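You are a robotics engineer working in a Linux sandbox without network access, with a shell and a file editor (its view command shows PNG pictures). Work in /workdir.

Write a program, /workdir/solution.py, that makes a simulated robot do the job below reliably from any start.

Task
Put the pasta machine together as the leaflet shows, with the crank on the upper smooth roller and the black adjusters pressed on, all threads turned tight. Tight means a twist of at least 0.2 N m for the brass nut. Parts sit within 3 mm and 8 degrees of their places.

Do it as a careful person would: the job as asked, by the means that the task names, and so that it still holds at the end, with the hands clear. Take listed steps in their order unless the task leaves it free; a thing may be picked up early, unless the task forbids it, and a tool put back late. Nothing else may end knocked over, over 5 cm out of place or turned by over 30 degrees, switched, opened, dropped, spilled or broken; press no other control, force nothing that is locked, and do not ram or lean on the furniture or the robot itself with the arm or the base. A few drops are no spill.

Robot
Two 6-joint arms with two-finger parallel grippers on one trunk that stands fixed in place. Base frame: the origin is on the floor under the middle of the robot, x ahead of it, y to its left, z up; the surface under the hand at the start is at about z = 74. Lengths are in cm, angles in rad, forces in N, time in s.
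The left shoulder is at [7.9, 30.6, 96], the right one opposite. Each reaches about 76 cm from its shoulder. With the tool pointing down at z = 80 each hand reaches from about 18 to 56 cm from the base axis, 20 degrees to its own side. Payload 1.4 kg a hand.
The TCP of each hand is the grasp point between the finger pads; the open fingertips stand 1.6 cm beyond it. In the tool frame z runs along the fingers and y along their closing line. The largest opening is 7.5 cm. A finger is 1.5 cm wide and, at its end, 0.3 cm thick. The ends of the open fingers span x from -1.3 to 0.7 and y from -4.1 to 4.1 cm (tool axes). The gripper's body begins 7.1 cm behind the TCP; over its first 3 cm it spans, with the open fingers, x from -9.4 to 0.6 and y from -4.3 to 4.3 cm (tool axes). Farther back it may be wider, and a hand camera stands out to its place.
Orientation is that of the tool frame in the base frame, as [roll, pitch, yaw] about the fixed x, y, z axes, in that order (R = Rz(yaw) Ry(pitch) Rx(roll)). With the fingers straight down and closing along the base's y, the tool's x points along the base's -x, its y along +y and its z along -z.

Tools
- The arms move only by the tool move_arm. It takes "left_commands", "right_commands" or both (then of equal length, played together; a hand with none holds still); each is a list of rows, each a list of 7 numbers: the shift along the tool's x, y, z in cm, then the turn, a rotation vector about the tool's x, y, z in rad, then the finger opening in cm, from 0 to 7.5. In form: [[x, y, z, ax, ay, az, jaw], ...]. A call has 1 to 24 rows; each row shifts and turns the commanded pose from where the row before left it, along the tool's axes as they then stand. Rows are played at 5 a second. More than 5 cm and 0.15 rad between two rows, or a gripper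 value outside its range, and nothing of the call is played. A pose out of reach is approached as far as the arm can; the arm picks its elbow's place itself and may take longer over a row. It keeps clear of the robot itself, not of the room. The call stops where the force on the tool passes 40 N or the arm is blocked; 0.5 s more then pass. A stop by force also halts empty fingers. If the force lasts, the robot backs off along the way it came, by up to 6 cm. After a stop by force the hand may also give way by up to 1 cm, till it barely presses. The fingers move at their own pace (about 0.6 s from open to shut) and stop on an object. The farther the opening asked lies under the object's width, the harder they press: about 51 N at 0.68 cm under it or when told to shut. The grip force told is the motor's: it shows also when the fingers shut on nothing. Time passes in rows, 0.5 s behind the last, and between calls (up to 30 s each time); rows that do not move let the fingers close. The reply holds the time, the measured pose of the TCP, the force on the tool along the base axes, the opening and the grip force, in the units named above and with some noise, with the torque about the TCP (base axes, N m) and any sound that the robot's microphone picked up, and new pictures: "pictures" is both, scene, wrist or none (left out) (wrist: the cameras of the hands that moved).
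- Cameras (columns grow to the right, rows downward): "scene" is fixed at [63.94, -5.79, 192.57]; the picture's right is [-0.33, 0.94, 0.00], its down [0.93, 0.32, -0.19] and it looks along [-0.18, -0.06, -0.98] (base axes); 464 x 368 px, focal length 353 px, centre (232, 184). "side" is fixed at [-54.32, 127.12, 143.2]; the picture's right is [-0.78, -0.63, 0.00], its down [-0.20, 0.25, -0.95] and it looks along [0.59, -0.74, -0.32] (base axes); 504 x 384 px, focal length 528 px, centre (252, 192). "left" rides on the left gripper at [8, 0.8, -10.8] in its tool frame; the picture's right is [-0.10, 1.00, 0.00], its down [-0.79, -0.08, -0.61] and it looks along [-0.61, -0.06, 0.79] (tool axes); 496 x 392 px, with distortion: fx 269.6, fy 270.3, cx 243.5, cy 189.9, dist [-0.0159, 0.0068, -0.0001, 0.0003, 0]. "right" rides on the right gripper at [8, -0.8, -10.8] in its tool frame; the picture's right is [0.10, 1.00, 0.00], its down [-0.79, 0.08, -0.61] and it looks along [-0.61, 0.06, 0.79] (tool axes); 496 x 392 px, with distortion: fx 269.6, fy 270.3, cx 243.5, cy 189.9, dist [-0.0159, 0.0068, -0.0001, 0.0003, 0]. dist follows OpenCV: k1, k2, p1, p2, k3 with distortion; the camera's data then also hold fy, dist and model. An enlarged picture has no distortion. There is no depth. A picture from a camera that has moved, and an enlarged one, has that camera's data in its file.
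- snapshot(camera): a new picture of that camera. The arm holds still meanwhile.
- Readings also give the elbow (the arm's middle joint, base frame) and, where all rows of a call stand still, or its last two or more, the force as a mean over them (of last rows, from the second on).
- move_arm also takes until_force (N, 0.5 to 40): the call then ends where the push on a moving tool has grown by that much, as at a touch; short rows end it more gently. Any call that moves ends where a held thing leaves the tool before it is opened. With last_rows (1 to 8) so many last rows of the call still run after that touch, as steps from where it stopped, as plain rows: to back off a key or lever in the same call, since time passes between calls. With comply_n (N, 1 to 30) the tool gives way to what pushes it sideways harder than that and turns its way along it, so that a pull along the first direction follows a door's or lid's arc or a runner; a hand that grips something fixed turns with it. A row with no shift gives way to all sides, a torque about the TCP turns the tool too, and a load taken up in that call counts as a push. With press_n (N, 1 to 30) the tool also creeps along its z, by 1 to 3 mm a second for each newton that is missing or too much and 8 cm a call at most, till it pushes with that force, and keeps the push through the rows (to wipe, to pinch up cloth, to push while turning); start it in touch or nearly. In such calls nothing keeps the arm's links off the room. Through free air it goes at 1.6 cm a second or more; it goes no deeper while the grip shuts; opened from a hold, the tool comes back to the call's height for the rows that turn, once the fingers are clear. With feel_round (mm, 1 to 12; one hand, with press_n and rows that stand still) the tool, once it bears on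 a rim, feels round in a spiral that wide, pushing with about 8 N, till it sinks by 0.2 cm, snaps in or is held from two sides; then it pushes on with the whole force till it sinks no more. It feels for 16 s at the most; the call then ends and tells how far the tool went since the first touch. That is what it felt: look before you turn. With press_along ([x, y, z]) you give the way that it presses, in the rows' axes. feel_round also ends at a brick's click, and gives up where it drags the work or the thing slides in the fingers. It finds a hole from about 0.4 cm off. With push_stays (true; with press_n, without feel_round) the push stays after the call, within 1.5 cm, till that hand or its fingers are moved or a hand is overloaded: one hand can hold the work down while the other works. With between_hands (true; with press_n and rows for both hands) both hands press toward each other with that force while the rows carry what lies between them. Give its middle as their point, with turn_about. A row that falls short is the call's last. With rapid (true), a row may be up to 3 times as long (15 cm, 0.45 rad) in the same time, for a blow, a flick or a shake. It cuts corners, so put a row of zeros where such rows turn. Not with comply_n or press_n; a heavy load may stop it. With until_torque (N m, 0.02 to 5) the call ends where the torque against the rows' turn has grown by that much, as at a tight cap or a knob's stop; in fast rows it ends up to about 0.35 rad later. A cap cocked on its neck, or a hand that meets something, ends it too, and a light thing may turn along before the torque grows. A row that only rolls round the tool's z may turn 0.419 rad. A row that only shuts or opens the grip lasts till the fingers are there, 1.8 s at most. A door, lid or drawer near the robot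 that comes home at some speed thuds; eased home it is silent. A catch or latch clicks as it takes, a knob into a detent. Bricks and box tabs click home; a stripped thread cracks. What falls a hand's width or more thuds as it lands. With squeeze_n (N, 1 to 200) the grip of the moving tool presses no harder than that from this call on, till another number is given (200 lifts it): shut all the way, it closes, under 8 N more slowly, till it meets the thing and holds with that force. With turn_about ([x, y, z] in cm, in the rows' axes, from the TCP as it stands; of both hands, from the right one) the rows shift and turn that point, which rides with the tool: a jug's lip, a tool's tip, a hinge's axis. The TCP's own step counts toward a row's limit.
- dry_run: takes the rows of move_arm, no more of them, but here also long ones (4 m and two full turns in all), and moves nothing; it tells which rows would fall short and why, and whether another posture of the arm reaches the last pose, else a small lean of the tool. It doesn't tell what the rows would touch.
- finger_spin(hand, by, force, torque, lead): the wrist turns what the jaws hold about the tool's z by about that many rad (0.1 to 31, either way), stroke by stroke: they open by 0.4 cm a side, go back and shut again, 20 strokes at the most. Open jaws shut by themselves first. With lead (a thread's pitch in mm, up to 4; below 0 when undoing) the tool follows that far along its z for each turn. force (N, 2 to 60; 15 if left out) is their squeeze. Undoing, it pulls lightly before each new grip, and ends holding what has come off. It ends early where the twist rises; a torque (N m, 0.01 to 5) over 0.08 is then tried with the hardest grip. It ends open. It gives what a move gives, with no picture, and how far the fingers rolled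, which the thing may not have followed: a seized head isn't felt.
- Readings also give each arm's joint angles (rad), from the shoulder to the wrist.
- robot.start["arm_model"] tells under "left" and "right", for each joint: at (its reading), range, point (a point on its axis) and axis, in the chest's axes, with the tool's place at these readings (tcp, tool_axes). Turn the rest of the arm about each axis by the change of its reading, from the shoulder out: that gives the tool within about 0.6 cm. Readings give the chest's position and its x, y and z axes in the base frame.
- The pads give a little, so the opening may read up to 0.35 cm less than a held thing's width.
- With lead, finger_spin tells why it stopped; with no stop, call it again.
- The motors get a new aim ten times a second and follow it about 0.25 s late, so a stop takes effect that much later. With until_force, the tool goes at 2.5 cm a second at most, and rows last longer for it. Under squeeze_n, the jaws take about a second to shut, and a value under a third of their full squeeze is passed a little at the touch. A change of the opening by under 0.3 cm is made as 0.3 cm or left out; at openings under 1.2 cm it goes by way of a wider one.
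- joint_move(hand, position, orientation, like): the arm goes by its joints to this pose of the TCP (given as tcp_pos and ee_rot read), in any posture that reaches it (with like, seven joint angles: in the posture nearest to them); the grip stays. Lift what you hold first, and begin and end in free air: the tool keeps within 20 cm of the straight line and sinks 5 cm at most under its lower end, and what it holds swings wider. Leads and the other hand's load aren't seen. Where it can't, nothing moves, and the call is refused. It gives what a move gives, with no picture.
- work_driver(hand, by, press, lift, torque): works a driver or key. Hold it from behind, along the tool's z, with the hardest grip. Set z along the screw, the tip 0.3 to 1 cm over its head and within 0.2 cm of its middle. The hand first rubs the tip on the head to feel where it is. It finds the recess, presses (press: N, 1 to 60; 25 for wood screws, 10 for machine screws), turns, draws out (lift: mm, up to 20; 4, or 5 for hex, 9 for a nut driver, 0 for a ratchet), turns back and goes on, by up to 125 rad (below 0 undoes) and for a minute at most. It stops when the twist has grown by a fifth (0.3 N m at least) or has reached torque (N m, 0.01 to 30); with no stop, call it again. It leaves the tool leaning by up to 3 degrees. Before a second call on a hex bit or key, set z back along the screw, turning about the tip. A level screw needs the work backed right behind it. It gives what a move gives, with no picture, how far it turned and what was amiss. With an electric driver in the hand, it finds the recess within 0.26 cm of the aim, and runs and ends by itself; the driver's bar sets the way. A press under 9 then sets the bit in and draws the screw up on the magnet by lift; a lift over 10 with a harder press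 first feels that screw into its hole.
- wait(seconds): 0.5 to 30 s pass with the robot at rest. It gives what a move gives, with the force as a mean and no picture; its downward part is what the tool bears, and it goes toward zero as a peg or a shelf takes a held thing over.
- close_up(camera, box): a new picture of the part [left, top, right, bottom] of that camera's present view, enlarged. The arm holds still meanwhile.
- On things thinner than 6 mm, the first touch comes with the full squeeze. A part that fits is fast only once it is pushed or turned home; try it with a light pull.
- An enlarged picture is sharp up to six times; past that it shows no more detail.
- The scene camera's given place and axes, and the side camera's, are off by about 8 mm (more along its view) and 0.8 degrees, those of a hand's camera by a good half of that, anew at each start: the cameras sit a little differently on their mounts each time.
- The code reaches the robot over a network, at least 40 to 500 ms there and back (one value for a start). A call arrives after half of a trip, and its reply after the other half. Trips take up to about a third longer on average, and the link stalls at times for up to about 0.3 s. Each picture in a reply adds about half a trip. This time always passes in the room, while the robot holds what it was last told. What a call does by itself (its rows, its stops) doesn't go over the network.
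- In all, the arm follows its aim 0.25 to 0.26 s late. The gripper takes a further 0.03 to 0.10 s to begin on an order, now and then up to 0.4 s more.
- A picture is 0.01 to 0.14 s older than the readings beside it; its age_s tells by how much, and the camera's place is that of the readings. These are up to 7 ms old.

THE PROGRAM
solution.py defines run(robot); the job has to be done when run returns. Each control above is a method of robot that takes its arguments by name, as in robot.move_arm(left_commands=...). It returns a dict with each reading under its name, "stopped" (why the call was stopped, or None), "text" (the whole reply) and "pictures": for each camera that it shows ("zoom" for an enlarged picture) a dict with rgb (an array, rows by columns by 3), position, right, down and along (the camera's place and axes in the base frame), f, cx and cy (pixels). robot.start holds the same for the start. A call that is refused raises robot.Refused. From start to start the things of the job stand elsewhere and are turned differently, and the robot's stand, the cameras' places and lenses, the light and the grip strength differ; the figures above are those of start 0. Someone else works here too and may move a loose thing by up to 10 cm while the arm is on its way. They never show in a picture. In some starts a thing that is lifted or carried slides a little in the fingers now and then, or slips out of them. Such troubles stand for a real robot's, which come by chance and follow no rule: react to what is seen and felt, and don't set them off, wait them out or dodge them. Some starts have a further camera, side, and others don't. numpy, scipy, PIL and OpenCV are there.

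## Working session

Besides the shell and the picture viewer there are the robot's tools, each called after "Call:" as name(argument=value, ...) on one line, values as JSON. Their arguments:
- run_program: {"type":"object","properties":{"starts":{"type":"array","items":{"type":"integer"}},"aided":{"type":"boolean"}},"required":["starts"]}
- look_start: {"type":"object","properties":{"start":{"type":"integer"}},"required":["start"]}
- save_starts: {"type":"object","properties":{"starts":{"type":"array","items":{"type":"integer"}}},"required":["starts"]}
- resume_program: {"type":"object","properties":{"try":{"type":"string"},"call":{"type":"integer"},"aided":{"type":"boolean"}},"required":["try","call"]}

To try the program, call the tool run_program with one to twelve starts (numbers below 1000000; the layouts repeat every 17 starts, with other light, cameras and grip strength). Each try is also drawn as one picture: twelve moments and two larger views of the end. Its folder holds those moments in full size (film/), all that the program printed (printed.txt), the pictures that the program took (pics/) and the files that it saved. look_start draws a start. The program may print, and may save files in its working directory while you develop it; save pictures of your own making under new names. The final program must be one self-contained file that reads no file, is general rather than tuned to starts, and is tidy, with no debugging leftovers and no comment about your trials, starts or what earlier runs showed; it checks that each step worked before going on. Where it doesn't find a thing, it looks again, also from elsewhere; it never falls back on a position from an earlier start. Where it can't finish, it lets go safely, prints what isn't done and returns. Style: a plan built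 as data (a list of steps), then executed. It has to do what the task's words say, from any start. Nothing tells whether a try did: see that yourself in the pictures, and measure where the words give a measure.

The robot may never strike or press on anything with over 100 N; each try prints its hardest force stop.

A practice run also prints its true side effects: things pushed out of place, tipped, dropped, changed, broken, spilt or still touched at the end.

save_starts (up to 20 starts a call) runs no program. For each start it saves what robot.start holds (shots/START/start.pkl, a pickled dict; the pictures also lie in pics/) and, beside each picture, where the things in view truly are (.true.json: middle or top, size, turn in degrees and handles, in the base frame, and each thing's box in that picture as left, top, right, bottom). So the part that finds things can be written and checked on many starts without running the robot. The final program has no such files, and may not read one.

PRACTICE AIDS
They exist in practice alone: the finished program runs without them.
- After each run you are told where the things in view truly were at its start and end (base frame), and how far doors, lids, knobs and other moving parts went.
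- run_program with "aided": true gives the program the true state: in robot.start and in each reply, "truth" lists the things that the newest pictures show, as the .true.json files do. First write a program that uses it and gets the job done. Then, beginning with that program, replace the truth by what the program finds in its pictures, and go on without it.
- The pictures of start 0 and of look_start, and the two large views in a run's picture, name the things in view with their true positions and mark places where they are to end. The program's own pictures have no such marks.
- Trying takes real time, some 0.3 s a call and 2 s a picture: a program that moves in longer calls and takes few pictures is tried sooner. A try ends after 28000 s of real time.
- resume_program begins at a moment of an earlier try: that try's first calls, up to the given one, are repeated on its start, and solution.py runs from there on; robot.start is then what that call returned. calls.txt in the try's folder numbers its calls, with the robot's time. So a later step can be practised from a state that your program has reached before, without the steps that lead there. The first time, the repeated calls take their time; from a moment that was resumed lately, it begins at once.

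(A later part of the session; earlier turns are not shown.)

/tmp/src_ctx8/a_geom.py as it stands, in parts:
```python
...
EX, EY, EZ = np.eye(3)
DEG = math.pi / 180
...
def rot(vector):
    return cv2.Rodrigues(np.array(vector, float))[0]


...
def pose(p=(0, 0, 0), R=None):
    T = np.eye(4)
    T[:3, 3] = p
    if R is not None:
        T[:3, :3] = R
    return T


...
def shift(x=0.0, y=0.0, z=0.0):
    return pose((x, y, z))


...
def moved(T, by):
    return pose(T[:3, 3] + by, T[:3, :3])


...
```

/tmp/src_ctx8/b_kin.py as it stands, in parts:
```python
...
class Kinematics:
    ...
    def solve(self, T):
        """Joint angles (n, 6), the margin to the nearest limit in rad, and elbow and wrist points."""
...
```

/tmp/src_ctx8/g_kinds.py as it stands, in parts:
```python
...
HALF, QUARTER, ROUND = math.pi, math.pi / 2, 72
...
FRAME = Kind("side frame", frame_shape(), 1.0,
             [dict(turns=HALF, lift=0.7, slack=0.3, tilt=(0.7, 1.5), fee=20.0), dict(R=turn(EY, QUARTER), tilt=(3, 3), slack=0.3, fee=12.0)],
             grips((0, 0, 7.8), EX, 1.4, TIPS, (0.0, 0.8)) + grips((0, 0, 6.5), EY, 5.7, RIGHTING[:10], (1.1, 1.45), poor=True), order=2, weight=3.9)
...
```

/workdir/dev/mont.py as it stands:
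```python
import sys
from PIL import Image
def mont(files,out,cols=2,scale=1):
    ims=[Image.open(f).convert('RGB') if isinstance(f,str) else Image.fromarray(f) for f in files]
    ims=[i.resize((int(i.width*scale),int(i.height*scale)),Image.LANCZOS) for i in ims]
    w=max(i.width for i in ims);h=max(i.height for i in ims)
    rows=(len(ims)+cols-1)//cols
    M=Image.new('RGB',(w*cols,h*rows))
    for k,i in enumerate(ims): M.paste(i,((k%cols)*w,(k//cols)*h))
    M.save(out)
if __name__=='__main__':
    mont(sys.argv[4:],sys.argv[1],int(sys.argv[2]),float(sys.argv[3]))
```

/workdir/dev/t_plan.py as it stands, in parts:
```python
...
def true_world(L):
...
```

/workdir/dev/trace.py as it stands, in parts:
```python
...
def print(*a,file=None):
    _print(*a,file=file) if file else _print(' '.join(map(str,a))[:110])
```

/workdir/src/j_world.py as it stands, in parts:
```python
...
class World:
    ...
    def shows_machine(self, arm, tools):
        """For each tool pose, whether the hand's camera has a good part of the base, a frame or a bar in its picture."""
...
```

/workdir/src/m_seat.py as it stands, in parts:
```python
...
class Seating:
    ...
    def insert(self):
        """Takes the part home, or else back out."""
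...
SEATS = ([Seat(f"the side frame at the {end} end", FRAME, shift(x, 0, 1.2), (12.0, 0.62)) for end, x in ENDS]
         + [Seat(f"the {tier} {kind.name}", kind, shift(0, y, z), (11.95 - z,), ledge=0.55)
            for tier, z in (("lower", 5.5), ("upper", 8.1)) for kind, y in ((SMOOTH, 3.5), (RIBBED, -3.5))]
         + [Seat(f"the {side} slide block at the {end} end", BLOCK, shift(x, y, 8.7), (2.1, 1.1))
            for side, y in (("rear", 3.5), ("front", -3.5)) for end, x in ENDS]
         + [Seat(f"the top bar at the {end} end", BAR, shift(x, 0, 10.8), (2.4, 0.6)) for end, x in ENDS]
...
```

```bash
cd /workdir; cat src/b_kin.py; cd dev; cat > /tmp/q.py <<'E'
import sys; sys.path.insert(0,'/workdir/dev')
from t_plan import *
w=true_world(0); arm=w.arms['right']; print(arm.kin.limits.round(2).tolist())
for x,y,a in ((40,-4,0),(38,-4,6),(40,0,0)):
  M=pose((x,y,74),rot(EZ*(-QUARTER+a*DEG))); w.calibration.machine=M
  print(x,y,a)
  for g in FRAME.grips:
    if g.poor or g.cost>0: continue
    for tw in FRAME.twins[:1]:
        T=M@SEATS[0].T@tw@g.T
        out=[]
        for P in (T,T@shift(z=-4.5),moved(T,(0,0,13.2))):
            q,m,_=arm.kin.solve(P); out.append('%.2f %s'%(m[0],q[0].round(1).tolist()))
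        if T[0,0]>0: print(' ',round(math.degrees(math.asin(T[0,2]))),out,w.shows_machine(arm,moved(T,(0,0,13.2))[None]))
E
python3 /tmp/q.py
```

```text
# ---------------------------------------------------------------- arm kinematics

class Kinematics:
    """Closed-form model of one arm: swivel, shoulder, elbow, wrist pitch, wrist roll, tool spin."""

    UPPER, FORE, FORE_BEND = 26.4, math.hypot(24.5, 6.0), math.atan2(24.5, 6.0)
    OUTSET, NECK, REACH, CRANK, STRAIGHTEST = 2.0, 7.4, 16.63, 4.4, 0.4
    HOME = np.diag([-1.0, 1.0, -1.0])

    def __init__(self, start, hand):
        model = start["arm_model"][hand]
        chest = np.array(start["chest position"], float)
        self.root = np.array([model["point"][0][0], model["point"][0][1], model["point"][1][2]]) + chest
        self.side = -1.0 if hand == "left" else 1.0
        self.limits = np.array([model["range"][i] for i in (0, 1, 3, 4, 5, 6)])
        self.least = np.where(np.arange(6) == 2, self.STRAIGHTEST, self.limits[:, 0])

    def solve(self, T):
        """Joint angles (n, 6), the margin to the nearest limit in rad, and elbow and wrist points."""
        T = np.asarray(T).reshape(-1, 4, 4)
        R = T[:, :3, :3]
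        centre = T[:, :3, 3] - self.REACH * R[:, :, 2] - self.CRANK * R[:, :, 0] - self.root
        swivel = np.arctan2(centre[:, 1], centre[:, 0])
        c, s = np.cos(swivel)[:, None], np.sin(swivel)[:, None]
        B = R @ self.HOME
        M0, M1, M2 = c * B[:, 0] + s * B[:, 1], c * B[:, 1] - s * B[:, 0], B[:, 2]
        pitch = np.arctan2(M0[:, 2], M2[:, 2])
        roll = -np.arcsin(np.clip(M1[:, 2], -1, 1))
        spin = np.arctan2(M1[:, 0], M1[:, 1])
        r = np.hypot(centre[:, 0], centre[:, 1]) - self.OUTSET + self.NECK * np.sin(pitch)
        z = centre[:, 2] + self.NECK * np.cos(pitch)
        span = np.hypot(r, z)
        cos = (span ** 2 - self.UPPER ** 2 - self.FORE ** 2) / (2 * self.UPPER * self.FORE)
        bend = np.arccos(np.clip(cos, -1, 1))
        shoulder = np.arctan2(r, z) - np.arctan2(self.FORE * np.sin(bend), self.UPPER + self.FORE * np.cos(bend))
        elbow = bend - self.FORE_BEND + math.pi / 2
        q = np.stack([self.side * swivel, shoulder, elbow, pitch - shoulder - elbow + math.pi,
                      math.pi / 2 - self.side * roll, -self.side * spin], 1)
        margin = np.minimum(q - self.limits[:, 0], self.limits[:, 1] - q).min(1)
        margin = np.minimum(margin, np.where(cos < 1, bend - 0.25, -0.25 - (span - self.UPPER - self.FORE) / 10))
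        out = np.concatenate([c, s, 0 * c], 1)
        joint = lambda radius, height: self.root + (radius[:, None] + self.OUTSET) * out + height[:, None] * EZ
        points = np.stack([joint(self.UPPER * np.sin(shoulder), self.UPPER * np.cos(shoulder)), joint(r, z),
                           centre + self.root], 1)
        return q, margin, points

    def margin(self, T):
        return self.solve(T)[1]

    def chain(self, q):
        """The tool's pose, and a point on each joint's axis and the axis."""
        pitch = q[1] + q[2] + q[3] - math.pi
        fore = q[1] + q[2] - math.pi / 2 + self.FORE_BEND
        swivel = rot(EZ * self.side * q[0])
        out, across = swivel[:, 0], swivel[:, 1]
        shoulder = self.root + self.OUTSET * out
        elbow = shoulder + self.UPPER * (math.sin(q[1]) * out + math.cos(q[1]) * EZ)
        wrist = elbow + self.FORE * (math.sin(fore) * out + math.cos(fore) * EZ)
        neck = swivel @ rot(EY * pitch)
        centre = wrist - self.NECK * neck[:, 2]
        R = neck @ rot(EX * self.side * (math.pi / 2 - q[4])) @ rot(-EZ * self.side * q[5]) @ self.HOME
        axes = np.array([self.side * EZ, across, across, across, -self.side * neck[:, 0], self.side * R[:, 2]])
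        T = pose(centre + self.REACH * R[:, 2] + self.CRANK * R[:, 0], R)
        return T, np.array([self.root, shoulder, elbow, wrist, centre, centre]), axes

    def forward(self, q):
        return self.chain(q)[0]

    def jacobian(self, q, point):
        """Shift of a point that rides on the tool, and the turn, per rad of each joint (6 x 6)."""
        _, origins, axes = self.chain(q)
        return np.vstack([np.cross(axes, point - origins).T, axes.T])

    def holding_torque(self, q):
        """What the motors give to carry the arm's own weight, in N m."""
        T, origins, axes = self.chain(q)
        masses = ((1, 1.2, (origins[1] + origins[2]) / 2), (2, 0.85, (origins[2] + origins[3]) / 2), (3, 0.45, origins[3]),
                  (4, 0.4, origins[4]), (5, 0.7, apply(T, (-self.CRANK, 0, -10))))
        return sum((np.arange(6) <= link) * np.cross(axes, at - origins)[:, 2] * mass * 0.0981 for link, mass, at in masses)


def read_pose(reply, hand):
    return pose(reply[hand + "_tcp_pos"], Rotation.from_euler("xyz", reply[hand + "_ee_rot"]).as_matrix())


def read_joints(reply, hand):
    return np.array(reply[hand + "_joint angles"], float)[[0, 1, 3, 4, 5, 6]]
[[-2.58, 3.02], [-1.54, 2.06], [0.03, 3.05], [-1.54, 1.54], [0.03, 3.11], [-2.06, 2.06]]
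40 -4 0
  56 ['-0.26 [1.1, 0.7, 2.0, -0.2, 2.4, -2.3]', '-0.14 [1.2, 0.6, 2.1, -0.1, 2.4, -2.2]', '-0.26 [1.1, 0.4, 1.9, 0.2, 2.4, -2.3]'] [ True]
  50 ['-0.21 [1.1, 0.7, 2.0, -0.1, 2.3, -2.3]', '-0.11 [1.2, 0.6, 2.0, 0.1, 2.3, -2.2]', '-0.21 [1.1, 0.4, 1.8, 0.4, 2.3, -2.3]'] [ True]
  42 ['-0.17 [1.1, 0.7, 1.9, 0.1, 2.2, -2.2]', '-0.09 [1.1, 0.5, 1.9, 0.3, 2.2, -2.1]', '-0.17 [1.1, 0.4, 1.7, 0.6, 2.2, -2.2]'] [ True]
  33 ['-0.15 [1.0, 0.7, 1.8, 0.3, 2.1, -2.2]', '-0.09 [1.1, 0.5, 1.8, 0.5, 2.1, -2.1]', '-0.15 [1.0, 0.4, 1.6, 0.8, 2.1, -2.2]'] [ True]
  22 ['-0.15 [1.0, 0.7, 1.7, 0.6, 1.9, -2.2]', '-0.12 [1.0, 0.6, 1.7, 0.7, 1.9, -2.2]', '-0.15 [1.0, 0.5, 1.4, 1.0, 1.9, -2.2]'] [ True]
  11 ['-0.18 [0.9, 0.7, 1.5, 0.8, 1.7, -2.2]', '-0.16 [0.9, 0.6, 1.5, 0.9, 1.7, -2.2]', '-0.18 [0.9, 0.6, 1.1, 1.3, 1.7, -2.2]'] [ True]
  0 ['-0.22 [0.9, 0.8, 1.3, 1.0, 1.6, -2.3]', '-0.22 [0.9, 0.8, 1.2, 1.2, 1.6, -2.3]', '-0.22 [0.9, 0.8, 0.8, 1.6, 1.6, -2.3]'] [ True]
  -11 ['-0.28 [0.8, 1.0, 1.0, 1.3, 1.4, -2.3]', '-0.30 [0.8, 1.0, 0.8, 1.5, 1.4, -2.4]', '-0.42 [0.8, 1.1, 0.2, 2.0, 1.4, -2.3]'] [ True]
  -22 ['-0.36 [0.8, 1.2, 0.5, 1.7, 1.3, -2.4]', '-0.43 [0.7, 1.3, 0.2, 1.9, 1.3, -2.4]', '-0.64 [0.8, 1.1, 0.2, 2.1, 1.3, -2.4]'] [ True]
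  -33 ['-0.53 [0.7, 1.4, 0.2, 2.0, 1.2, -2.5]', '-0.80 [0.7, 1.3, 0.2, 2.0, 1.2, -2.5]', '-0.92 [0.7, 1.2, 0.2, 2.2, 1.2, -2.5]'] [False]
  -42 ['-0.78 [0.7, 1.4, 0.2, 2.1, 1.1, -2.6]', '-1.08 [0.7, 1.4, 0.2, 2.1, 1.2, -2.6]', '-1.12 [0.7, 1.2, 0.2, 2.3, 1.1, -2.6]'] [False]
  -50 ['-1.00 [0.7, 1.5, 0.2, 2.2, 1.1, -2.7]', '-1.32 [0.6, 1.4, 0.2, 2.2, 1.1, -2.7]', '-1.29 [0.7, 1.2, 0.2, 2.4, 1.1, -2.7]'] [False]
  -56 ['-1.16 [0.6, 1.5, 0.2, 2.3, 1.0, -2.7]', '-1.49 [0.6, 1.5, 0.2, 2.3, 1.1, -2.8]', '-1.40 [0.6, 1.3, 0.2, 2.5, 1.0, -2.7]'] [False]
38 -4 6
  56 ['-0.33 [1.1, 0.7, 2.2, -0.4, 2.4, -2.4]', '-0.21 [1.2, 0.6, 2.2, -0.2, 2.4, -2.3]', '-0.33 [1.1, 0.3, 2.1, 0.1, 2.4, -2.4]'] [ True]
  50 ['-0.28 [1.1, 0.6, 2.1, -0.2, 2.3, -2.3]', '-0.18 [1.2, 0.5, 2.2, -0.0, 2.3, -2.2]', '-0.28 [1.1, 0.3, 2.0, 0.3, 2.3, -2.3]'] [ True]
  42 ['-0.23 [1.1, 0.6, 2.1, 0.0, 2.2, -2.3]', '-0.15 [1.2, 0.5, 2.1, 0.2, 2.2, -2.2]', '-0.23 [1.1, 0.3, 1.9, 0.5, 2.2, -2.3]'] [ True]
  33 ['-0.21 [1.1, 0.6, 2.0, 0.2, 2.0, -2.3]', '-0.15 [1.1, 0.4, 2.0, 0.4, 2.1, -2.2]', '-0.21 [1.1, 0.3, 1.7, 0.7, 2.0, -2.3]'] [ True]
  22 ['-0.21 [1.0, 0.6, 1.8, 0.5, 1.9, -2.3]', '-0.18 [1.0, 0.5, 1.8, 0.6, 1.9, -2.2]', '-0.21 [1.0, 0.4, 1.5, 1.0, 1.9, -2.3]'] [ True]
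  11 ['-0.24 [1.0, 0.6, 1.7, 0.7, 1.7, -2.3]', '-0.23 [1.0, 0.5, 1.6, 0.9, 1.7, -2.3]', '-0.24 [1.0, 0.5, 1.3, 1.2, 1.7, -2.3]'] [ True]
  0 ['-0.29 [0.9, 0.7, 1.4, 1.0, 1.6, -2.3]', '-0.29 [0.9, 0.7, 1.3, 1.1, 1.6, -2.3]', '-0.29 [0.9, 0.7, 1.0, 1.5, 1.6, -2.3]'] [ True]
  -11 ['-0.35 [0.8, 0.9, 1.2, 1.2, 1.4, -2.4]', '-0.36 [0.8, 0.9, 1.0, 1.4, 1.4, -2.4]', '-0.35 [0.8, 0.9, 0.6, 1.8, 1.4, -2.4]'] [ True]
  -22 ['-0.42 [0.8, 1.1, 0.8, 1.6, 1.3, -2.5]', '-0.44 [0.8, 1.3, 0.2, 1.9, 1.3, -2.5]', '-0.56 [0.8, 1.1, 0.2, 2.1, 1.3, -2.5]'] [ True]
  -33 ['-0.51 [0.8, 1.4, 0.2, 2.0, 1.2, -2.6]', '-0.64 [0.7, 1.3, 0.2, 2.1, 1.2, -2.6]', '-0.76 [0.8, 1.2, 0.2, 2.2, 1.2, -2.6]'] [False]
  -42 ['-0.63 [0.7, 1.4, 0.2, 2.1, 1.2, -2.6]', '-0.93 [0.7, 1.4, 0.2, 2.2, 1.2, -2.7]', '-0.97 [0.7, 1.2, 0.2, 2.3, 1.2, -2.6]'] [False]
  -50 ['-0.85 [0.7, 1.5, 0.2, 2.2, 1.1, -2.7]', '-1.18 [0.7, 1.4, 0.2, 2.3, 1.1, -2.7]', '-1.14 [0.7, 1.2, 0.2, 2.4, 1.1, -2.7]'] [False]
  -56 ['-1.01 [0.7, 1.5, 0.2, 2.3, 1.1, -2.8]', '-1.35 [0.7, 1.5, 0.2, 2.3, 1.1, -2.8]', '-1.25 [0.7, 1.3, 0.2, 2.5, 1.1, -2.8]'] [False]
40 0 0
  56 ['-0.20 [1.1, 0.8, 1.8, -0.1, 2.4, -2.3]', '-0.09 [1.2, 0.7, 1.9, 0.1, 2.5, -2.2]', '-0.20 [1.1, 0.5, 1.7, 0.3, 2.4, -2.3]'] [ True]
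  50 ['-0.15 [1.1, 0.8, 1.8, 0.1, 2.3, -2.2]', '-0.06 [1.2, 0.7, 1.8, 0.2, 2.4, -2.1]', '-0.15 [1.1, 0.5, 1.6, 0.5, 2.3, -2.2]'] [ True]
  42 ['-0.11 [1.1, 0.8, 1.7, 0.3, 2.2, -2.2]', '-0.04 [1.2, 0.7, 1.7, 0.4, 2.2, -2.1]', '-0.11 [1.1, 0.5, 1.5, 0.7, 2.2, -2.2]'] [ True]
  33 ['-0.10 [1.1, 0.8, 1.6, 0.5, 2.1, -2.2]', '-0.04 [1.1, 0.7, 1.6, 0.6, 2.1, -2.1]', '-0.10 [1.1, 0.6, 1.4, 0.9, 2.1, -2.2]'] [ True]
  22 ['-0.10 [1.0, 0.8, 1.5, 0.7, 1.9, -2.2]', '-0.07 [1.0, 0.7, 1.4, 0.8, 1.9, -2.1]', '-0.10 [1.0, 0.7, 1.1, 1.1, 1.9, -2.2]'] [ True]
  11 ['-0.13 [1.0, 0.8, 1.3, 0.9, 1.7, -2.2]', '-0.11 [1.0, 0.8, 1.2, 1.0, 1.7, -2.2]', '-0.13 [1.0, 0.8, 0.8, 1.4, 1.7, -2.2]'] [ True]
  0 ['-0.17 [0.9, 1.0, 1.0, 1.2, 1.6, -2.2]', '-0.17 [0.9, 0.9, 0.9, 1.3, 1.6, -2.2]', '-0.32 [0.9, 1.1, 0.2, 1.8, 1.6, -2.2]'] [ True]
  -11 ['-0.23 [0.9, 1.2, 0.6, 1.5, 1.4, -2.3]', '-0.33 [0.8, 1.3, 0.2, 1.8, 1.4, -2.3]', '-0.61 [0.9, 1.1, 0.2, 1.9, 1.4, -2.3]'] [ True]
  -22 ['-0.47 [0.8, 1.4, 0.2, 1.8, 1.3, -2.4]', '-0.69 [0.8, 1.3, 0.2, 1.9, 1.3, -2.4]', '-0.89 [0.8, 1.1, 0.2, 2.0, 1.3, -2.4]'] [ True]
  -33 ['-0.78 [0.8, 1.4, 0.2, 1.9, 1.2, -2.5]', '-1.04 [0.7, 1.3, 0.2, 2.0, 1.2, -2.5]', '-1.16 [0.8, 1.2, 0.2, 2.2, 1.2, -2.5]'] [False]
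  -42 ['-1.03 [0.7, 1.4, 0.2, 2.1, 1.1, -2.5]', '-1.32 [0.7, 1.4, 0.2, 2.1, 1.1, -2.6]', '-1.36 [0.7, 1.2, 0.2, 2.3, 1.1, -2.5]'] [False]
  -50 ['-1.24 [0.7, 1.5, 0.2, 2.2, 1.0, -2.6]', '-1.55 [0.7, 1.4, 0.2, 2.2, 1.1, -2.7]', '-1.52 [0.7, 1.3, 0.2, 2.4, 1.0, -2.6]'] [False]
  -56 ['-1.40 [0.7, 1.5, 0.2, 2.3, 1.0, -2.7]', '-1.71 [0.7, 1.5, 0.2, 2.3, 1.0, -2.7]', '-1.63 [0.7, 1.3, 0.2, 2.5, 1.0, -2.7]'] [False]
```

```bash
cd /workdir/dev; sed -i 's/if T\[0,0\]>0/if T[0,0]<0 and T[0,2]>-.1/' /tmp/q.py; python3 /tmp/q.py
```

```text
[[-2.58, 3.02], [-1.54, 2.06], [0.03, 3.05], [-1.54, 1.54], [0.03, 3.11], [-2.06, 2.06]]
40 -4 0
  0 ['0.13 [0.7, 1.2, 0.6, 1.4, 1.6, 0.7]', '-0.28 [0.7, 1.3, 0.2, 1.6, 1.6, 0.7]', '-0.60 [0.7, 1.1, 0.2, 1.8, 1.6, 0.7]'] [ True]
  11 ['0.51 [0.8, 0.9, 1.0, 1.0, 1.7, 0.8]', '0.38 [0.8, 0.9, 1.0, 1.2, 1.7, 0.8]', '-0.32 [0.8, 1.1, 0.2, 1.7, 1.7, 0.8]'] [ True]
  22 ['0.77 [0.8, 0.8, 1.3, 0.8, 1.8, 0.8]', '0.66 [0.8, 0.7, 1.3, 0.9, 1.9, 0.8]', '0.26 [0.8, 0.8, 0.8, 1.3, 1.8, 0.8]'] [False]
  33 ['1.02 [0.9, 0.7, 1.5, 0.5, 2.0, 0.8]', '0.90 [0.9, 0.6, 1.6, 0.6, 2.0, 0.8]', '0.54 [0.9, 0.6, 1.2, 1.0, 2.0, 0.8]'] [False]
  42 ['0.97 [0.9, 0.6, 1.7, 0.3, 2.1, 0.8]', '0.95 [1.0, 0.5, 1.7, 0.4, 2.2, 0.8]', '0.76 [0.9, 0.5, 1.4, 0.8, 2.1, 0.8]'] [False]
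  50 ['0.86 [1.0, 0.6, 1.8, 0.1, 2.2, 0.7]', '0.82 [1.0, 0.5, 1.9, 0.2, 2.3, 0.8]', '0.86 [1.0, 0.4, 1.5, 0.6, 2.2, 0.7]'] [False]
  56 ['0.77 [1.0, 0.6, 1.9, -0.0, 2.3, 0.7]', '0.72 [1.1, 0.5, 1.9, 0.1, 2.4, 0.8]', '0.77 [1.0, 0.4, 1.7, 0.4, 2.3, 0.7]'] [False]
38 -4 6
  0 ['0.31 [0.8, 1.0, 0.9, 1.2, 1.6, 0.7]', '0.14 [0.8, 1.0, 0.7, 1.4, 1.6, 0.7]', '-0.43 [0.8, 1.1, 0.2, 1.8, 1.6, 0.7]'] [ True]
  11 ['0.60 [0.8, 0.8, 1.2, 0.9, 1.7, 0.7]', '0.47 [0.8, 0.8, 1.2, 1.1, 1.7, 0.7]', '0.05 [0.8, 0.9, 0.7, 1.5, 1.7, 0.7]'] [ True]
  22 ['0.85 [0.9, 0.7, 1.5, 0.7, 1.8, 0.7]', '0.74 [0.9, 0.6, 1.5, 0.8, 1.8, 0.7]', '0.37 [0.9, 0.6, 1.1, 1.2, 1.8, 0.7]'] [False]
  33 ['1.10 [0.9, 0.6, 1.7, 0.4, 2.0, 0.7]', '0.99 [1.0, 0.5, 1.7, 0.5, 2.0, 0.8]', '0.63 [0.9, 0.5, 1.3, 0.9, 2.0, 0.7]'] [False]
  42 ['1.01 [1.0, 0.6, 1.8, 0.2, 2.1, 0.7]', '0.98 [1.0, 0.4, 1.9, 0.3, 2.1, 0.8]', '0.84 [1.0, 0.4, 1.5, 0.7, 2.1, 0.7]'] [False]
  50 ['0.89 [1.0, 0.5, 2.0, 0.0, 2.2, 0.7]', '0.85 [1.1, 0.4, 2.0, 0.1, 2.3, 0.8]', '0.89 [1.0, 0.3, 1.7, 0.5, 2.2, 0.7]'] [False]
  56 ['0.81 [1.0, 0.5, 2.0, -0.2, 2.3, 0.6]', '0.76 [1.1, 0.4, 2.1, -0.0, 2.3, 0.7]', '0.81 [1.0, 0.3, 1.8, 0.3, 2.3, 0.6]'] [False]
40 0 0
  0 ['-0.43 [0.8, 1.4, 0.2, 1.5, 1.6, 0.8]', '-0.54 [0.8, 1.3, 0.2, 1.6, 1.6, 0.8]', '-0.85 [0.8, 1.1, 0.2, 1.8, 1.6, 0.8]'] [ True]
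  11 ['0.19 [0.8, 1.1, 0.7, 1.2, 1.7, 0.8]', '0.06 [0.8, 1.1, 0.5, 1.4, 1.7, 0.8]', '-0.58 [0.8, 1.1, 0.2, 1.7, 1.7, 0.8]'] [ True]
  22 ['0.57 [0.9, 0.9, 1.1, 0.9, 1.9, 0.8]', '0.53 [0.9, 0.8, 1.0, 1.0, 1.9, 0.9]', '-0.29 [0.9, 1.1, 0.2, 1.6, 1.9, 0.8]'] [False]
  33 ['0.83 [0.9, 0.8, 1.3, 0.6, 2.0, 0.8]', '0.79 [1.0, 0.7, 1.3, 0.7, 2.0, 0.9]', '0.38 [0.9, 0.8, 0.9, 1.1, 2.0, 0.8]'] [False]
  42 ['0.95 [1.0, 0.8, 1.5, 0.4, 2.2, 0.8]', '0.93 [1.0, 0.6, 1.5, 0.5, 2.2, 0.9]', '0.64 [1.0, 0.6, 1.1, 0.9, 2.2, 0.8]'] [False]
  50 ['0.83 [1.0, 0.7, 1.6, 0.2, 2.3, 0.8]', '0.80 [1.1, 0.6, 1.7, 0.4, 2.3, 0.9]', '0.83 [1.0, 0.6, 1.3, 0.7, 2.3, 0.8]'] [False]
  56 ['0.74 [1.0, 0.7, 1.7, 0.1, 2.4, 0.8]', '0.70 [1.1, 0.6, 1.7, 0.2, 2.4, 0.8]', '0.74 [1.0, 0.5, 1.4, 0.5, 2.4, 0.8]'] [False]
```

```bash
cd /workdir; cat src/h_calib.py; for r in runs/043_start5[89] runs/043_start6[0-3] runs/041_start5[2-7]; do echo $r; awk '/STEP fit the side frame/{p=1} /STEP fit the lower smooth/{p=0} p' $r/log.txt | grep -E "approach|sight|  move|STEP" | awk '/sight/{s=$0} /approach/{print "   " s; print "   " $0; n=0} /  move/{n++} /STEP/{if(n)print "    moves",n; n=0} END{print "    moves",n}' | cut -c1-170; done
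```

```text
# ---------------------------------------------------------------- what the readings get wrong

STIFFNESS = np.array([80.0, 80.0, 80.0, 12.0, 10.0, 10.0])
PLAY_TORQUE = np.array([0.25, 0.25, 0.25, 0.08, 0.08, 0.08])


def skew(v):
    return np.cross(np.eye(3), v)


class Calibration:
    """Kalman filter for the machine's pose, the cameras' mounts and each joint's offset, play and flex."""

    SCENE, MACHINE = slice(0, 6), slice(6, 12)
    TERMS = ("offset", "mount", "play", "flex", "drift")
    DRIFT = np.array([0.8, 1.0, 1.0, 1.5, 1.5, 1.5]) * 1e-3

    def __init__(self, level):
        self.machine = shift(z=level)
        self.x = np.zeros(12 + 12 * len(self.TERMS))
        sd = np.zeros(len(self.x))
        sd[self.SCENE] = (0.8, 0.8, 1.6, DEG, DEG, DEG)
        sd[self.MACHINE] = (3, 3, 0.3, 0.05 * DEG, 0.05 * DEG, 6 * DEG)
        self.at = {(hand, term): slice(12 + 6 * (len(self.TERMS) * i + k), 18 + 6 * (len(self.TERMS) * i + k))
                   for i, hand in enumerate(HANDS) for k, term in enumerate(self.TERMS)}
        for hand in HANDS:
            sd[self.at[hand, "offset"]] = 0.025
            sd[self.at[hand, "mount"]] = (0.35, 0.35, 0.45, 0.4 * DEG, 0.4 * DEG, 0.4 * DEG)
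            self.x[self.at[hand, "play"]] = np.array([2.5, 1.5, 1.0, 1.0, 2.0, 1.0]) * 1e-3
            sd[self.at[hand, "play"]] = 1.2e-3
            self.x[self.at[hand, "flex"]] = np.array([0.4, 0.7, 0.5, 3.0, 1.5, 1.5]) * 1e-3
            sd[self.at[hand, "flex"]] = np.array([0.3, 0.3, 0.3, 1.5, 1.5, 1.5]) * 1e-3
            sd[self.at[hand, "drift"]] = self.DRIFT
        self.P = np.diag(sd ** 2)
        self.posture = dict.fromkeys(HANDS, np.zeros(6))

    @property
    def level(self):
        return self.machine[2, 3]

    def error(self, hand, torque):
        """True joint angles less the read ones."""
        term = lambda name: self.x[self.at[hand, name]]
        return term("offset") + term("drift") - term("play") * np.tanh(torque / PLAY_TORQUE) - term("flex") * torque

    def mount(self, hand, stated):
        return nudge(stated, self.x[self.at[hand, "mount"]])

    def scene(self, stated):
        return nudge(stated, self.x[self.SCENE])

    def loosen(self, sideways, degrees):
        """The machine may have moved on the table."""
        self.P[self.MACHINE, self.MACHINE] += spread((sideways, sideways, 0), (0, 0, degrees))

    def unsettle(self, hand):
        """The arm's errors in this posture may be larger than usual, or the machine may have been nudged."""
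        at = self.at[hand, "drift"]
        self.P[at, at] += np.diag((3 * self.DRIFT) ** 2)
        self.loosen(0.4, 1.5)

    def move_on(self, hand, q):
        """Errors that belong to one posture fade as the arm leaves it."""
        keep = math.exp(-np.linalg.norm(q - self.posture[hand]) / 0.8)
        at = self.at[hand, "drift"]
        self.x[at] *= keep
        self.P[at] *= keep
        self.P[:, at] *= keep
        self.P[at, at] += np.diag((1 - keep ** 2) * self.DRIFT ** 2)
        self.posture[hand] = q

    def against_machine(self, camera):
        H = np.zeros((6, len(self.x)))
        H[:, self.MACHINE] = -np.eye(6)
        H[:3, 9:12] = skew(camera[:3, 3] - self.machine[:3, 3])
        return H

    def scene_rows(self, camera):
        """How the camera's pose against the machine depends on the state, and the noise on it."""
        H = self.against_machine(camera)
        H[:, self.SCENE] = np.eye(6)
        return H, spread(0.03, 0.01)

    def hand_rows(self, hand, kin, q, torque, camera):
        H, J = self.against_machine(camera), kin.jacobian(q, camera[:3, 3])
        H[:, self.at[hand, "offset"]] = H[:, self.at[hand, "drift"]] = J
        H[:, self.at[hand, "play"]] = -J * np.tanh(torque / PLAY_TORQUE)
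        H[:, self.at[hand, "flex"]] = -J * torque
        H[:, self.at[hand, "mount"]] = np.kron(np.eye(2), kin.forward(q)[:3, :3])
        return H, J @ J.T * 0.4e-3 ** 2 + spread(0.012, 0.04)

    def expect(self, rows):
        H, noise = rows
        return H @ self.P @ H.T + noise

    def doubt(self, arm):
        """How far off, in cm, the machine may lie from where the arm's camera expects it."""
        S = self.expect(self.hand_rows(arm.hand, arm.kin, arm.q, arm.torque, arm.camera))
        A = np.hstack([-np.eye(3), skew(self.machine[:3, 3] - arm.camera[:3, 3])])
        return math.sqrt(np.linalg.eigvalsh(A @ S @ A.T).max())

    def adopt(self, other):
        self.machine, self.x, self.P = other.machine, other.x, other.P

    def absorb(self, rows, camera):
        """Takes in the result of a fit whose camera started from expect(rows)."""
        S = self.expect(rows)
        K = np.linalg.solve(S, rows[0] @ self.P).T
        self.x += K @ camera.offset
        self.P -= K @ (S - camera.cov) @ K.T
        self.P = (self.P + self.P.T) / 2
        self.machine = nudge(self.machine, self.x[self.MACHINE])
        self.x[self.MACHINE] = 0
runs/043_start58
   c150 p56 t310 sight left support 0.83 seen 385 strain 2.9 [-0.03 -0.04  0.03] [-0.15  0.02 -0.14]
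   c150 p56 t310 approach room [0.25 2.95] [0.94 0.5 ] [ 0.21 -0.02 13.37] [ 0.32 -0.12 -0.4 ]
    moves 13
   c180 p63 t363 sight right support 0.82 seen 219 strain 2.2 [-0.03  0.04  0.  ] [0.09 0.07 0.11]
   c180 p63 t363 approach room [0.26 2.95] [1.08 0.9 ] [-0.11 -0.14 13.2 ] [-0.2   0.09  0.22]
    moves 6
runs/043_start59
   c166 p78 t353 sight left support 0.85 seen 286 strain 0.7 [-0.03  0.01  0.01] [ 0.02  0.1  -0.05]
   c166 p78 t353 approach room [0.28 2.95] [1.07 0.62] [ 0.1   0.3  13.67] [ 0.52 -0.16  0.02]
    moves 10
    moves 0
runs/043_start60
   c177 p56 t392 sight left support 0.85 seen 282 strain 0.5 [-0.04 -0.03 -0.02] [0.01 0.05 0.17]
   c177 p56 t392 approach room [0.26 2.95] [0.99 0.55] [ 0.11  0.14 13.36] [ 0.56 -0.48  0.19]
    moves 11
   c295 p86 t628 sight right support 0.74 seen 239 strain 1.4 [-0.16 -0.32  0.09] [ 0.15 -0.12  0.67]
   c295 p86 t628 approach room [0.22 2.95] [1.02 0.84] [-0.45  0.05 13.83] [0.83 0.77 0.65]
    moves 9
runs/043_start61
   c193 p80 t361 sight left support 0.86 seen 257 strain 1.9 [-0.04 -0.03 -0.02] [-0.04  0.11 -0.1 ]
   c193 p80 t361 approach room [0.23 2.95] [1.07 0.64] [-0.15  0.2  13.35] [ 0.05 -0.09  0.77]
    moves 14
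   c224 p87 t415 sight right support 0.73 seen 207 strain 0.7 [0.08 0.28 0.07] [ 0.15 -0.18 -0.14]
   c224 p87 t415 approach room [0.25 2.95] [1.1 0.7] [-0.86  0.01 13.86] [1.08 0.56 0.31]
    moves 11
runs/043_start62
   c181 p92 t330 sight right support 0.86 seen 503 strain 3.1 [ 0.01 -0.06 -0.02] [-0.17  0.03 -0.12]
   c181 p92 t330 approach room [0.26 2.95] [0.68 0.24] [ 0.47  0.33 13.43] [-0.33 -0.14  0.61]
    moves 9
    moves 0
runs/043_start63
    moves 
runs/041_start52
   c290 p145 t531 sight left support 0.83 seen 262 strain 2.0 [-0.    0.05 -0.04] [ 0.17  0.07 -0.02]
   c290 p145 t531 approach room [0.29 2.95] [1.11 0.67] [-0.01  0.07 13.6 ] [ 0.44 -0.03 -0.15]
    moves 9
   c314 p150 t581 sight right support 0.49 seen 148 strain 5.4 [-0.11 -0.06 -0.08] [-0.08  0.3   0.14]
   c314 p150 t581 approach room [0.17 2.95] [1.07 0.64] [-0.16  0.03 13.27] [1.79 0.16 0.47]
    moves 96
    moves 0
runs/041_start53
   c90 p34 t178 sight left support 0.65 seen 253 strain 0.7 [-0.03 -0.04 -0.02] [-0.02  0.09  0.  ]
   c90 p34 t178 approach room [0.1  2.95] [0.99 0.56] [-0.6   0.32 13.25] [0.11 0.67 0.93]
    moves 11
   c118 p41 t226 sight right support 0.75 seen 198 strain 1.9 [-0.05  0.05 -0.01] [0.03 0.11 0.09]
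   c118 p41 t226 approach room [0.27 2.95] [1.17 0.78] [-0.56  0.16 13.8 ] [0.98 0.96 0.15]
    moves 7
runs/041_start54
   c174 p62 t385 sight left support 0.65 seen 376 strain 1.0 [-0.02  0.01  0.07] [-0.08 -0.01  0.05]
   c174 p62 t385 approach room [0.24 2.95] [0.75 0.32] [ 0.08 -0.13 13.2 ] [-0.01  0.21 -0.05]
    moves 123
   c326 p88 t732 sight left support 0.51 seen 397 strain 0.8 [-0.09  0.02  0.01] [ 0.    0.01 -0.18]
   c326 p88 t732 approach room [0.16 2.95] [0.77 0.33] [-0.4  -0.27 13.89] [ 0.45  0.64 -0.73]
    moves 80
   c484 p130 t1058 sight left support 0.67 seen 381 strain 1.1 [-0.03 -0.02  0.04] [-0.08  0.    0.01]
   c484 p130 t1058 approach room [0.19 2.95] [0.74 0.31] [ 0.25  0.22 13.87] [ 1.07 -0.04 -0.64]
    moves 72
runs/041_start55
   c193 p78 t352 sight left support 0.82 seen 287 strain 1.8 [-0.05 -0.02 -0.04] [ 0.05  0.14 -0.12]
   c193 p78 t352 approach room [0.2  2.95] [0.96 0.66] [ 0.22  0.22 13.56] [ 1.02 -0.66 -0.2 ]
    moves 7
   c214 p82 t392 sight right support 0.91 seen 109 strain 2.3 [ 0.08 -0.05 -0.  ] [-0.04 -0.1  -0.11]
   c214 p82 t392 approach room [0.26 2.95] [1.12 0.78] [-0.6   0.25 13.38] [0.89 0.31 0.62]
    moves 10
runs/041_start56
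   c157 p54 t335 sight left support 0.85 seen 286 strain 0.9 [ 0.04 -0.03  0.02] [-0.08 -0.11  0.04]
   c157 p54 t335 approach room [0.28 2.95] [0.98 0.55] [ 0.23  0.04 13.18] [ 0.25  0.37 -0.04]
    moves 6
   c180 p58 t381 sight right support 0.73 seen 217 strain 0.6 [-0.02  0.03  0.01] [0.04 0.01 0.06]
   c180 p58 t381 approach room [0.25 2.95] [0.87 0.89] [-0.06  0.08 13.36] [ 0.07 -0.08  0.51]
    moves 7
runs/041_start57
    moves 
```

```bash
cd /workdir; grep -n "STEP" runs/043_start61/log.txt | tail -12; awk '/STEP tighten/{p=1} p' runs/043_start61/log.txt | grep -vE "CHECKPOINT" | cut -c1-190 | head -90
```

```text
740:c751 p215 t1432 STEP fit the brass nut at the guard end
775:c798 p225 t1526 STEP tighten the brass nut at the guard end
813:c899 p247 t1708 STEP tighten the brass nut at the guard end
848:c967 p263 t1837 STEP fit the brass nut at the crank end
869:c989 p268 t1884 STEP tighten the brass nut at the crank end
884:c1005 p280 t1896 STEP tighten the brass nut at the crank end
906:c1031 p296 t1936 STEP tighten the brass nut at the crank end
928:c1056 p312 t1975 STEP tighten the brass nut at the crank end
950:c1082 p328 t2019 STEP tighten the brass nut at the crank end
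971:c1109 p344 t2064 STEP tighten the brass nut at the crank end
993:c1135 p360 t2105 STEP tighten the brass nut at the crank end
1014:c1161 p376 t2148 STEP tighten the brass nut at the crank end
c798 p225 t1526 STEP tighten the brass nut at the guard end
c800 p226 t1528 sight left support 0.89 seen 533 strain 0.8 [-0.01 -0.02  0.01] [-0.03 -0.02 -0.04]
c801 p227 t1528 measure brass nut support 0.91 seen 164 [-0.   -0.01  0.71] [ 0.22 -0.22 -0.  ]
c804 p228 t1532 sight left support 0.87 seen 531 strain 0.7 [-0.    0.01  0.02] [ 0.02 -0.02  0.01]
c805 p229 t1532 measure brass nut support 0.89 seen 174 [-0.   -0.02  0.71] [ 0.33 -0.21  0.  ]
c810 p229 t1543   drive 3.30 h 0.65 0.08 -0.029 [2.2, -0.6, 0.3] 20.8 2.42 [-0.04 -0.02  0.74]
c818 p229 t1560   drive 3.30 h 0.58 0.06 -0.029 [2.1, -2.3, 2.9] 19.9 2.38 [-0.28  0.01  0.69]
c826 p229 t1578   drive 3.30 h 0.52 0.06 -0.025 [1.0, -1.2, 2.1] 15.9 2.38 [-0.12 -0.    0.74]
c830 p230 t1585 sight left support 0.84 seen 547 strain 0.9 [-0.01  0.01  0.02] [0.01 0.   0.04]
c831 p231 t1585 measure brass nut support 0.84 seen 176 [-0.   -0.02  0.52] [ 0.34 -0.15 -0.  ]
c836 p231 t1596   drive 3.30 h 0.46 0.08 -0.026 [2.2, -1.4, 3.9] 16.2 2.38 [-0.08 -0.01  0.52]
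c844 p231 t1615   drive 3.30 h 0.39 0.07 -0.031 [0.9, -1.4, 4.5] 15.8 2.38 [-0.12  0.82  0.41]
c852 p231 t1634   drive 3.30 h 0.33 0.03 -0.036 [0.0, -1.4, 4.0] 18.1 2.38 [-0.11  0.84  0.48]
c856 p232 t1642 sight left support 0.13 seen 453 strain 0.0 [0. 0. 0.] [-0. -0. -0.]
c856 p232 t1642 sight left support 0.13 seen 456 strain 0.0 [-0.03  0.03 -0.01] [0.02 0.01 0.1 ]
c857 p233 t1642 measure brass nut support 0.21 seen 133 [-0.    0.    0.44] [-0.05 -0.04  0.  ]
c860 p233 t1651 TEXT ['stopped in row 2 (left hand): the held thing left the tool; the commanded pose is now the measured one'] None
c860 p233 t1651 stopped left stopped in row 2 (left hand): the held thing left the tool; the commanded pose is now the measured one
c863 p233 t1659   drive 3.30 h 0.26 0.06 -0.057 [-5.2, -2.2, 2.2] 20.3 2.42 [-0.76  2.45  0.66]
c871 p233 t1678   drive 3.30 h 0.19 0.05 -0.023 [2.4, -3.6, 1.9] 0.0 2.11 [-0.9  -0.56  0.7 ]
c875 p234 t1687 sight left support 0.12 seen 513 strain 0.0 [0. 0. 0.] [ 0.   -0.01  0.  ]
c875 p234 t1687 sight left support 0.11 seen 505 strain 0.0 [0.03 0.05 0.01] [-0.01 -0.03 -0.09]
c876 p235 t1687 measure brass nut support 0.21 seen 176 [ 0.   -0.    0.09] [0.01 0.04 0.  ]
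c879 p235 t1693 TROUBLE the fingers do not find the nut 
c899 p247 t1708 sight None support 0.15 seen 887 strain 0.1 [-0.01  0.02  0.  ] [-0.    0.   -0.01]
c899 p247 t1708 sight None support 0.86 seen 966 strain 19.3 [-3.3  9.4 -0. ] [  0.    0.  -30.3]
c899 p247 t1708 survey gear guard [([66.1, 35.2, 79.3], -4, np.float64(0.84))]
c899 p247 t1708 survey side frame []
c899 p247 t1708 survey ribbed roller []
c899 p247 t1708 survey smooth roller []
c899 p247 t1708 survey top bar []
c899 p247 t1708 survey crank [([39.9, -41.8, 74.9], 90, np.float64(0.72))]
c899 p247 t1708 survey slide block []
c899 p247 t1708 survey brass nut [([53.1, -11.9, 74.9], 0, np.float64(0.84))]
c899 p247 t1708 survey adjuster [([47.9, -38.0, 75.1], 73, np.float64(0.82)), ([56.3, -41.8, 75.1], -179, np.float64(0.69))]
c899 p247 t1708 survey roller rack [([42.8, 39.8, 75.4], 74, np.float64(0.73))]
c899 p247 t1708 survey frame rack [([55.0, -24.4, 74.7], 169, np.float64(0.72))]
c899 p247 t1708 survey bar rack [([38.2, -18.8, 74.5], 87, np.float64(0.89))]
c899 p247 t1708 STEP tighten the brass nut at the guard end
c902 p248 t1724 sight left support 0.36 seen 438 strain 21.1 [ 0.1  -0.24  0.05] [-0.25 -0.16 -0.02]
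c902 p248 t1724 sight left support 0.64 seen 399 strain 17.5 [-1.42 -0.92 -0.04] [-0.05  0.53 -0.23]
c903 p249 t1724 measure brass nut support 0.21 seen 177 [-0.   -0.    0.67] [ 0.01 -0.   -0.  ]
c905 p250 t1727 sight left support 0.54 seen 656 strain 2.6 [-0.06 -0.04  0.07] [-0.09 -0.09 -0.21]
c905 p250 t1727 sight left support 0.80 seen 686 strain 6.7 [-0.94 -0.32  0.1 ] [-0.29  0.13 -0.09]
c906 p251 t1727 measure brass nut support 0.86 seen 163 [-0.01  0.01  0.58] [-0.23 -0.09  0.  ]
c910 p252 t1734 sight left support 0.81 seen 350 strain 11.4 [-0.39 -0.12 -0.03] [ 0.01 -0.05 -0.21]
c911 p253 t1734 measure brass nut support 0.89 seen 175 [0.01 0.   0.39] [-0.06  0.02 -0.  ]
c915 p253 t1744   drive 3.95 h 0.32 0.04 -0.030 [1.6, -0.6, 1.4] 20.1 2.4 [ 0.04 -0.05  0.12]
c921 p253 t1759   drive 3.95 h 0.26 0.05 -0.023 [2.2, -1.7, 1.8] 16.0 2.38 [ 0.07 -0.04 -0.01]
c927 p253 t1775   drive 3.95 h 0.19 0.05 -0.032 [0.4, -0.6, 1.0] 19.8 2.4 [ 0.14 -0.12  0.06]
c931 p254 t1783 sight left support 0.85 seen 342 strain 2.1 [-0.01 -0.05  0.  ] [-0.02 -0.03 -0.02]
c932 p255 t1783 measure brass nut support 0.90 seen 174 [0.01 0.   0.19] [-0.2   0.05 -0.  ]
c935 p255 t1792   drive 3.95 h 0.12 0.02 -0.037 [2.0, -1.0, 1.6] 20.1 2.4 [ 0.08 -0.08 -0.01]
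c939 p256 t1799 sight left support 0.84 seen 346 strain 0.6 [-0.01 -0.02  0.  ] [-0.01 -0.01 -0.03]
c940 p257 t1799 measure brass nut support 0.89 seen 175 [0.01 0.   0.12] [-0.06  0.03  0.  ]
c942 p257 t1803   drive 1.12 h 0.11 0.07 -0.032 [-1.4, 0.3, 0.6] 19.8 2.38 [0.13 0.03 0.01]
c943 p257 t1805   drive 1.59 h 0.10 0.04 -0.031 [-0.6, 0.4, 1.5] 19.8 2.38 [ 0.13 -0.02  0.02]
c944 p257 t1806   drive 2.06 h 0.09 0.03 -0.025 [-3.0, 2.0, 1.0] 19.6 2.38 [ 0.1  -0.01  0.01]
c945 p257 t1808   drive 2.54 h 0.08 0.04 -0.024 [2.3, -1.3, 1.6] 19.6 2.38 [ 0.08 -0.01  0.05]
c946 p257 t1810   drive 3.01 h 0.07 0.04 -0.026 [1.9, -2.0, 2.3] 19.4 2.38 [-0.02 -0.07  0.03]
c947 p257 t1811   drive 3.48 h 0.06 0.08 -0.031 [2.1, -2.7, 1.1] 19.5 2.38 [-0.02 -0.03  0.05]
c948 p257 t1813   drive 3.95 h 0.05 0.09 -0.040 [0.2, -1.2, 1.5] 19.6 2.38 [-0.02  0.01  0.07]
c952 p258 t1820 sight left support 0.84 seen 344 strain 0.2 [-0.01 -0.01  0.01] [ 0.01  0.   -0.02]
c953 p259 t1820 measure brass nut support 0.89 seen 177 [0.   0.   0.05] [-0.14  0.06 -0.  ]
c955 p259 t1824   drive 1.12 h 0.04 0.18 -0.049 [-2.4, 0.3, 1.0] 17.2 2.4 [ 0.11  0.08 -0.08]
c959 p260 t1828 sight left support 0.73 seen 522 strain 1.1 [ 0.03 -0.03  0.02] [-0.04 -0.09 -0.08]
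c959 p260 t1828 sight left support 0.78 seen 516 strain 1.1 [ 0.02 -0.08 -0.05] [ 0.09 -0.3   0.14]
c960 p261 t1828 measure brass nut support 0.89 seen 176 [-0.    0.    0.01] [-0.31  0.02 -0.  ]
c962 p261 t1832   drive 1.77 h 0.00 0.36 -0.055 [-3.0, 0.4, 0.3] 52.3 2.38 [ 0.06 -0.03 -0.04]
c962 p261 t1832 tight 0.36 0.04
c966 p262 t1837 sight left support 0.76 seen 995 strain 1.0 [ 0.05 -0.12  0.03] [-0.05 -0.07  0.45]
c967 p263 t1837 measure brass nut support 0.86 seen 166 [0.01 0.01 0.07] [-0.35  0.18  0.  ]
c967 p263 t1837 STEP fit the brass nut at the crank end
c970 p264 t1846 rivals [(np.float64(0.91), np.float64(1.0), 0.0, 0)]
c970 p264 t1846 thing brass nut score 0.91 [-0.04 -0.04 -0.06] turn 0.1 [ 53.07 -11.94  74.83]
c970 p264 t1846 pick right brass nut off 0.08 0.1 room 0.23 margin 0.21
c975 p265 t1855 held brass nut support 0.89 seen 154 [-0.09  0.   -0.02] [ 0.09  0.28 -0.  ] width 2.38
c978 p266 t1865 sight right support 0.74 seen 798 strain 3.0 [0.04 0.03 0.13] [ 0.06 -0.17  0.03]
c978 p266 t1865 sight right support 0.77 seen 797 strain 2.1 [0.01 0.03 0.25] [-0.09 -0.3  -0.04]
c978 p266 t1865 held brass nut support 0.78 seen 109 [ 0.01 -0.01  0.03] [ 0.05 -0.3   0.  ] width 2.38
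c978 p266 t1865 approach room [0.86 1.18] [0.09 0.09] [-0.16  0.03  2.52] [-0.46  0.42  0.52]
c979 p266 t1868   move 2.15 [ 0.47 -0.45  0.  ] 0.0 -> [ 0.4  -0.54  1.75] [-0.71 -0.16  0.2 ] [1.7, 1.6, 0.4]
c980 p266 t1870   move [1.55 0.25] [ 0.47 -0.45  0.  ] 0.0 -> [ 0.45 -0.59  1.25] [ 0.09  0.05 -0.22] [0.1, 2.5, 10.2]
c981 p267 t1870 sight right support 0.71 seen 744 strain 2.1 [0.03 0.   0.09] [ 0.05 -0.13 -0.02]
c981 p267 t1870 sight right support 0.75 seen 745 strain 1.7 [-0.    0.    0.21] [-0.12 -0.26 -0.04]
c981 p267 t1870 held brass nut support 0.83 seen 100 [-0.03 -0.    0.  ] [-0.05 -0.02 -0.  ] width 2.35
c981 p267 t1870   in touch [ 0.41 -0.58  1.25] [ 0.12  0.03 -0.23]
c982 p267 t1873   move 2.25 [ 0.41 -0.58  0.  ] 0.0 -> [ 0.58 -0.89  1.46] [-0.65 -0.27 -0.12] [-2.6, -0.8, -1.4]
c983 p267 t1875   move 2.25 [ 0.01  0.09 -0.  ] 0.0 -> [0.16 0.12 2.24] [-0.09 -0.03 -0.18] [-3.4, -2.2, -0.4]
c984 p267 t1878   move [ 1.55 -0.15] [0.01 0.09 0.  ] 0.0 -> [-0.13  0.06  0.71] [ 0.49 -0.45  0.34] [0.6, 0.1, 8.9]
```

```bash
cd /workdir; ls runs/043_start61/ov | grep -E "^08[3-9].*jpg"; cd runs/043_start61/ov; python3 /workdir/dev/mont.py /tmp/m.png 3 1.0 0830_machine.jpg 0856_machine.jpg 0875_machine.jpg; sed -n 835,865p ../calls.txt | cut -c1-200; cat ../printed.txt | tail -30 | cut -c1-250
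```

```text
0830_machine.jpg
0831_measure.jpg
0856_machine.jpg
0857_measure.jpg
0875_machine.jpg
0876_measure.jpg
0899_machine.jpg
835 1595.2 s move_arm
836 1596.3 s move_arm
837 1597.3 s move_arm
838 1603.3 s move_arm
839 1604.3 s move_arm
840 1605.9 s move_arm
841 1607.0 s move_arm
842 1608.7 s move_arm
843 1614.2 s move_arm
844 1615.2 s move_arm
845 1616.5 s move_arm
846 1622.1 s move_arm
847 1623.4 s move_arm
848 1625.0 s move_arm
849 1626.0 s move_arm
850 1627.3 s move_arm
851 1632.8 s move_arm
852 1633.8 s move_arm
853 1635.0 s move_arm
854 1641.0 s move_arm
855 1642.0 s move_arm
856 1642.2 s close_up
857 1643.2 s close_up
858 1646.4 s move_arm
859 1649.2 s move_arm
860 1650.9 s move_arm
861 1652.5 s wait
862 1658.0 s move_arm
863 1659.2 s move_arm
864 1660.5 s move_arm
865 1665.9 s move_arm
the lower ribbed roller has left the fingers
fit the lower ribbed roller: the ribbed roller slipped out of the fingers
fit the top bar at the guard end: the top bar at the guard end does not go in
fit the top bar at the guard end: the top bar at the guard end does not go in
tighten the brass nut at the guard end: the fingers do not find the nut
tighten the brass nut at the crank end: no hand can turn the brass nut at the crank end
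tighten the brass nut at the crank end: no hand can turn the brass nut at the crank end
tighten the brass nut at the crank end: no hand can turn the brass nut at the crank end
tighten the brass nut at the crank end: no hand can turn the brass nut at the crank end
tighten the brass nut at the crank end: no hand can turn the brass nut at the crank end
tighten the brass nut at the crank end: no hand can turn the brass nut at the crank end
tighten the brass nut at the crank end: no hand can turn the brass nut at the crank end
tighten the brass nut at the crank end: no hand can turn the brass nut at the crank end
not done: tighten the brass nut at the crank end; fit the gear guard; fit the adjuster at the guard end; press
```

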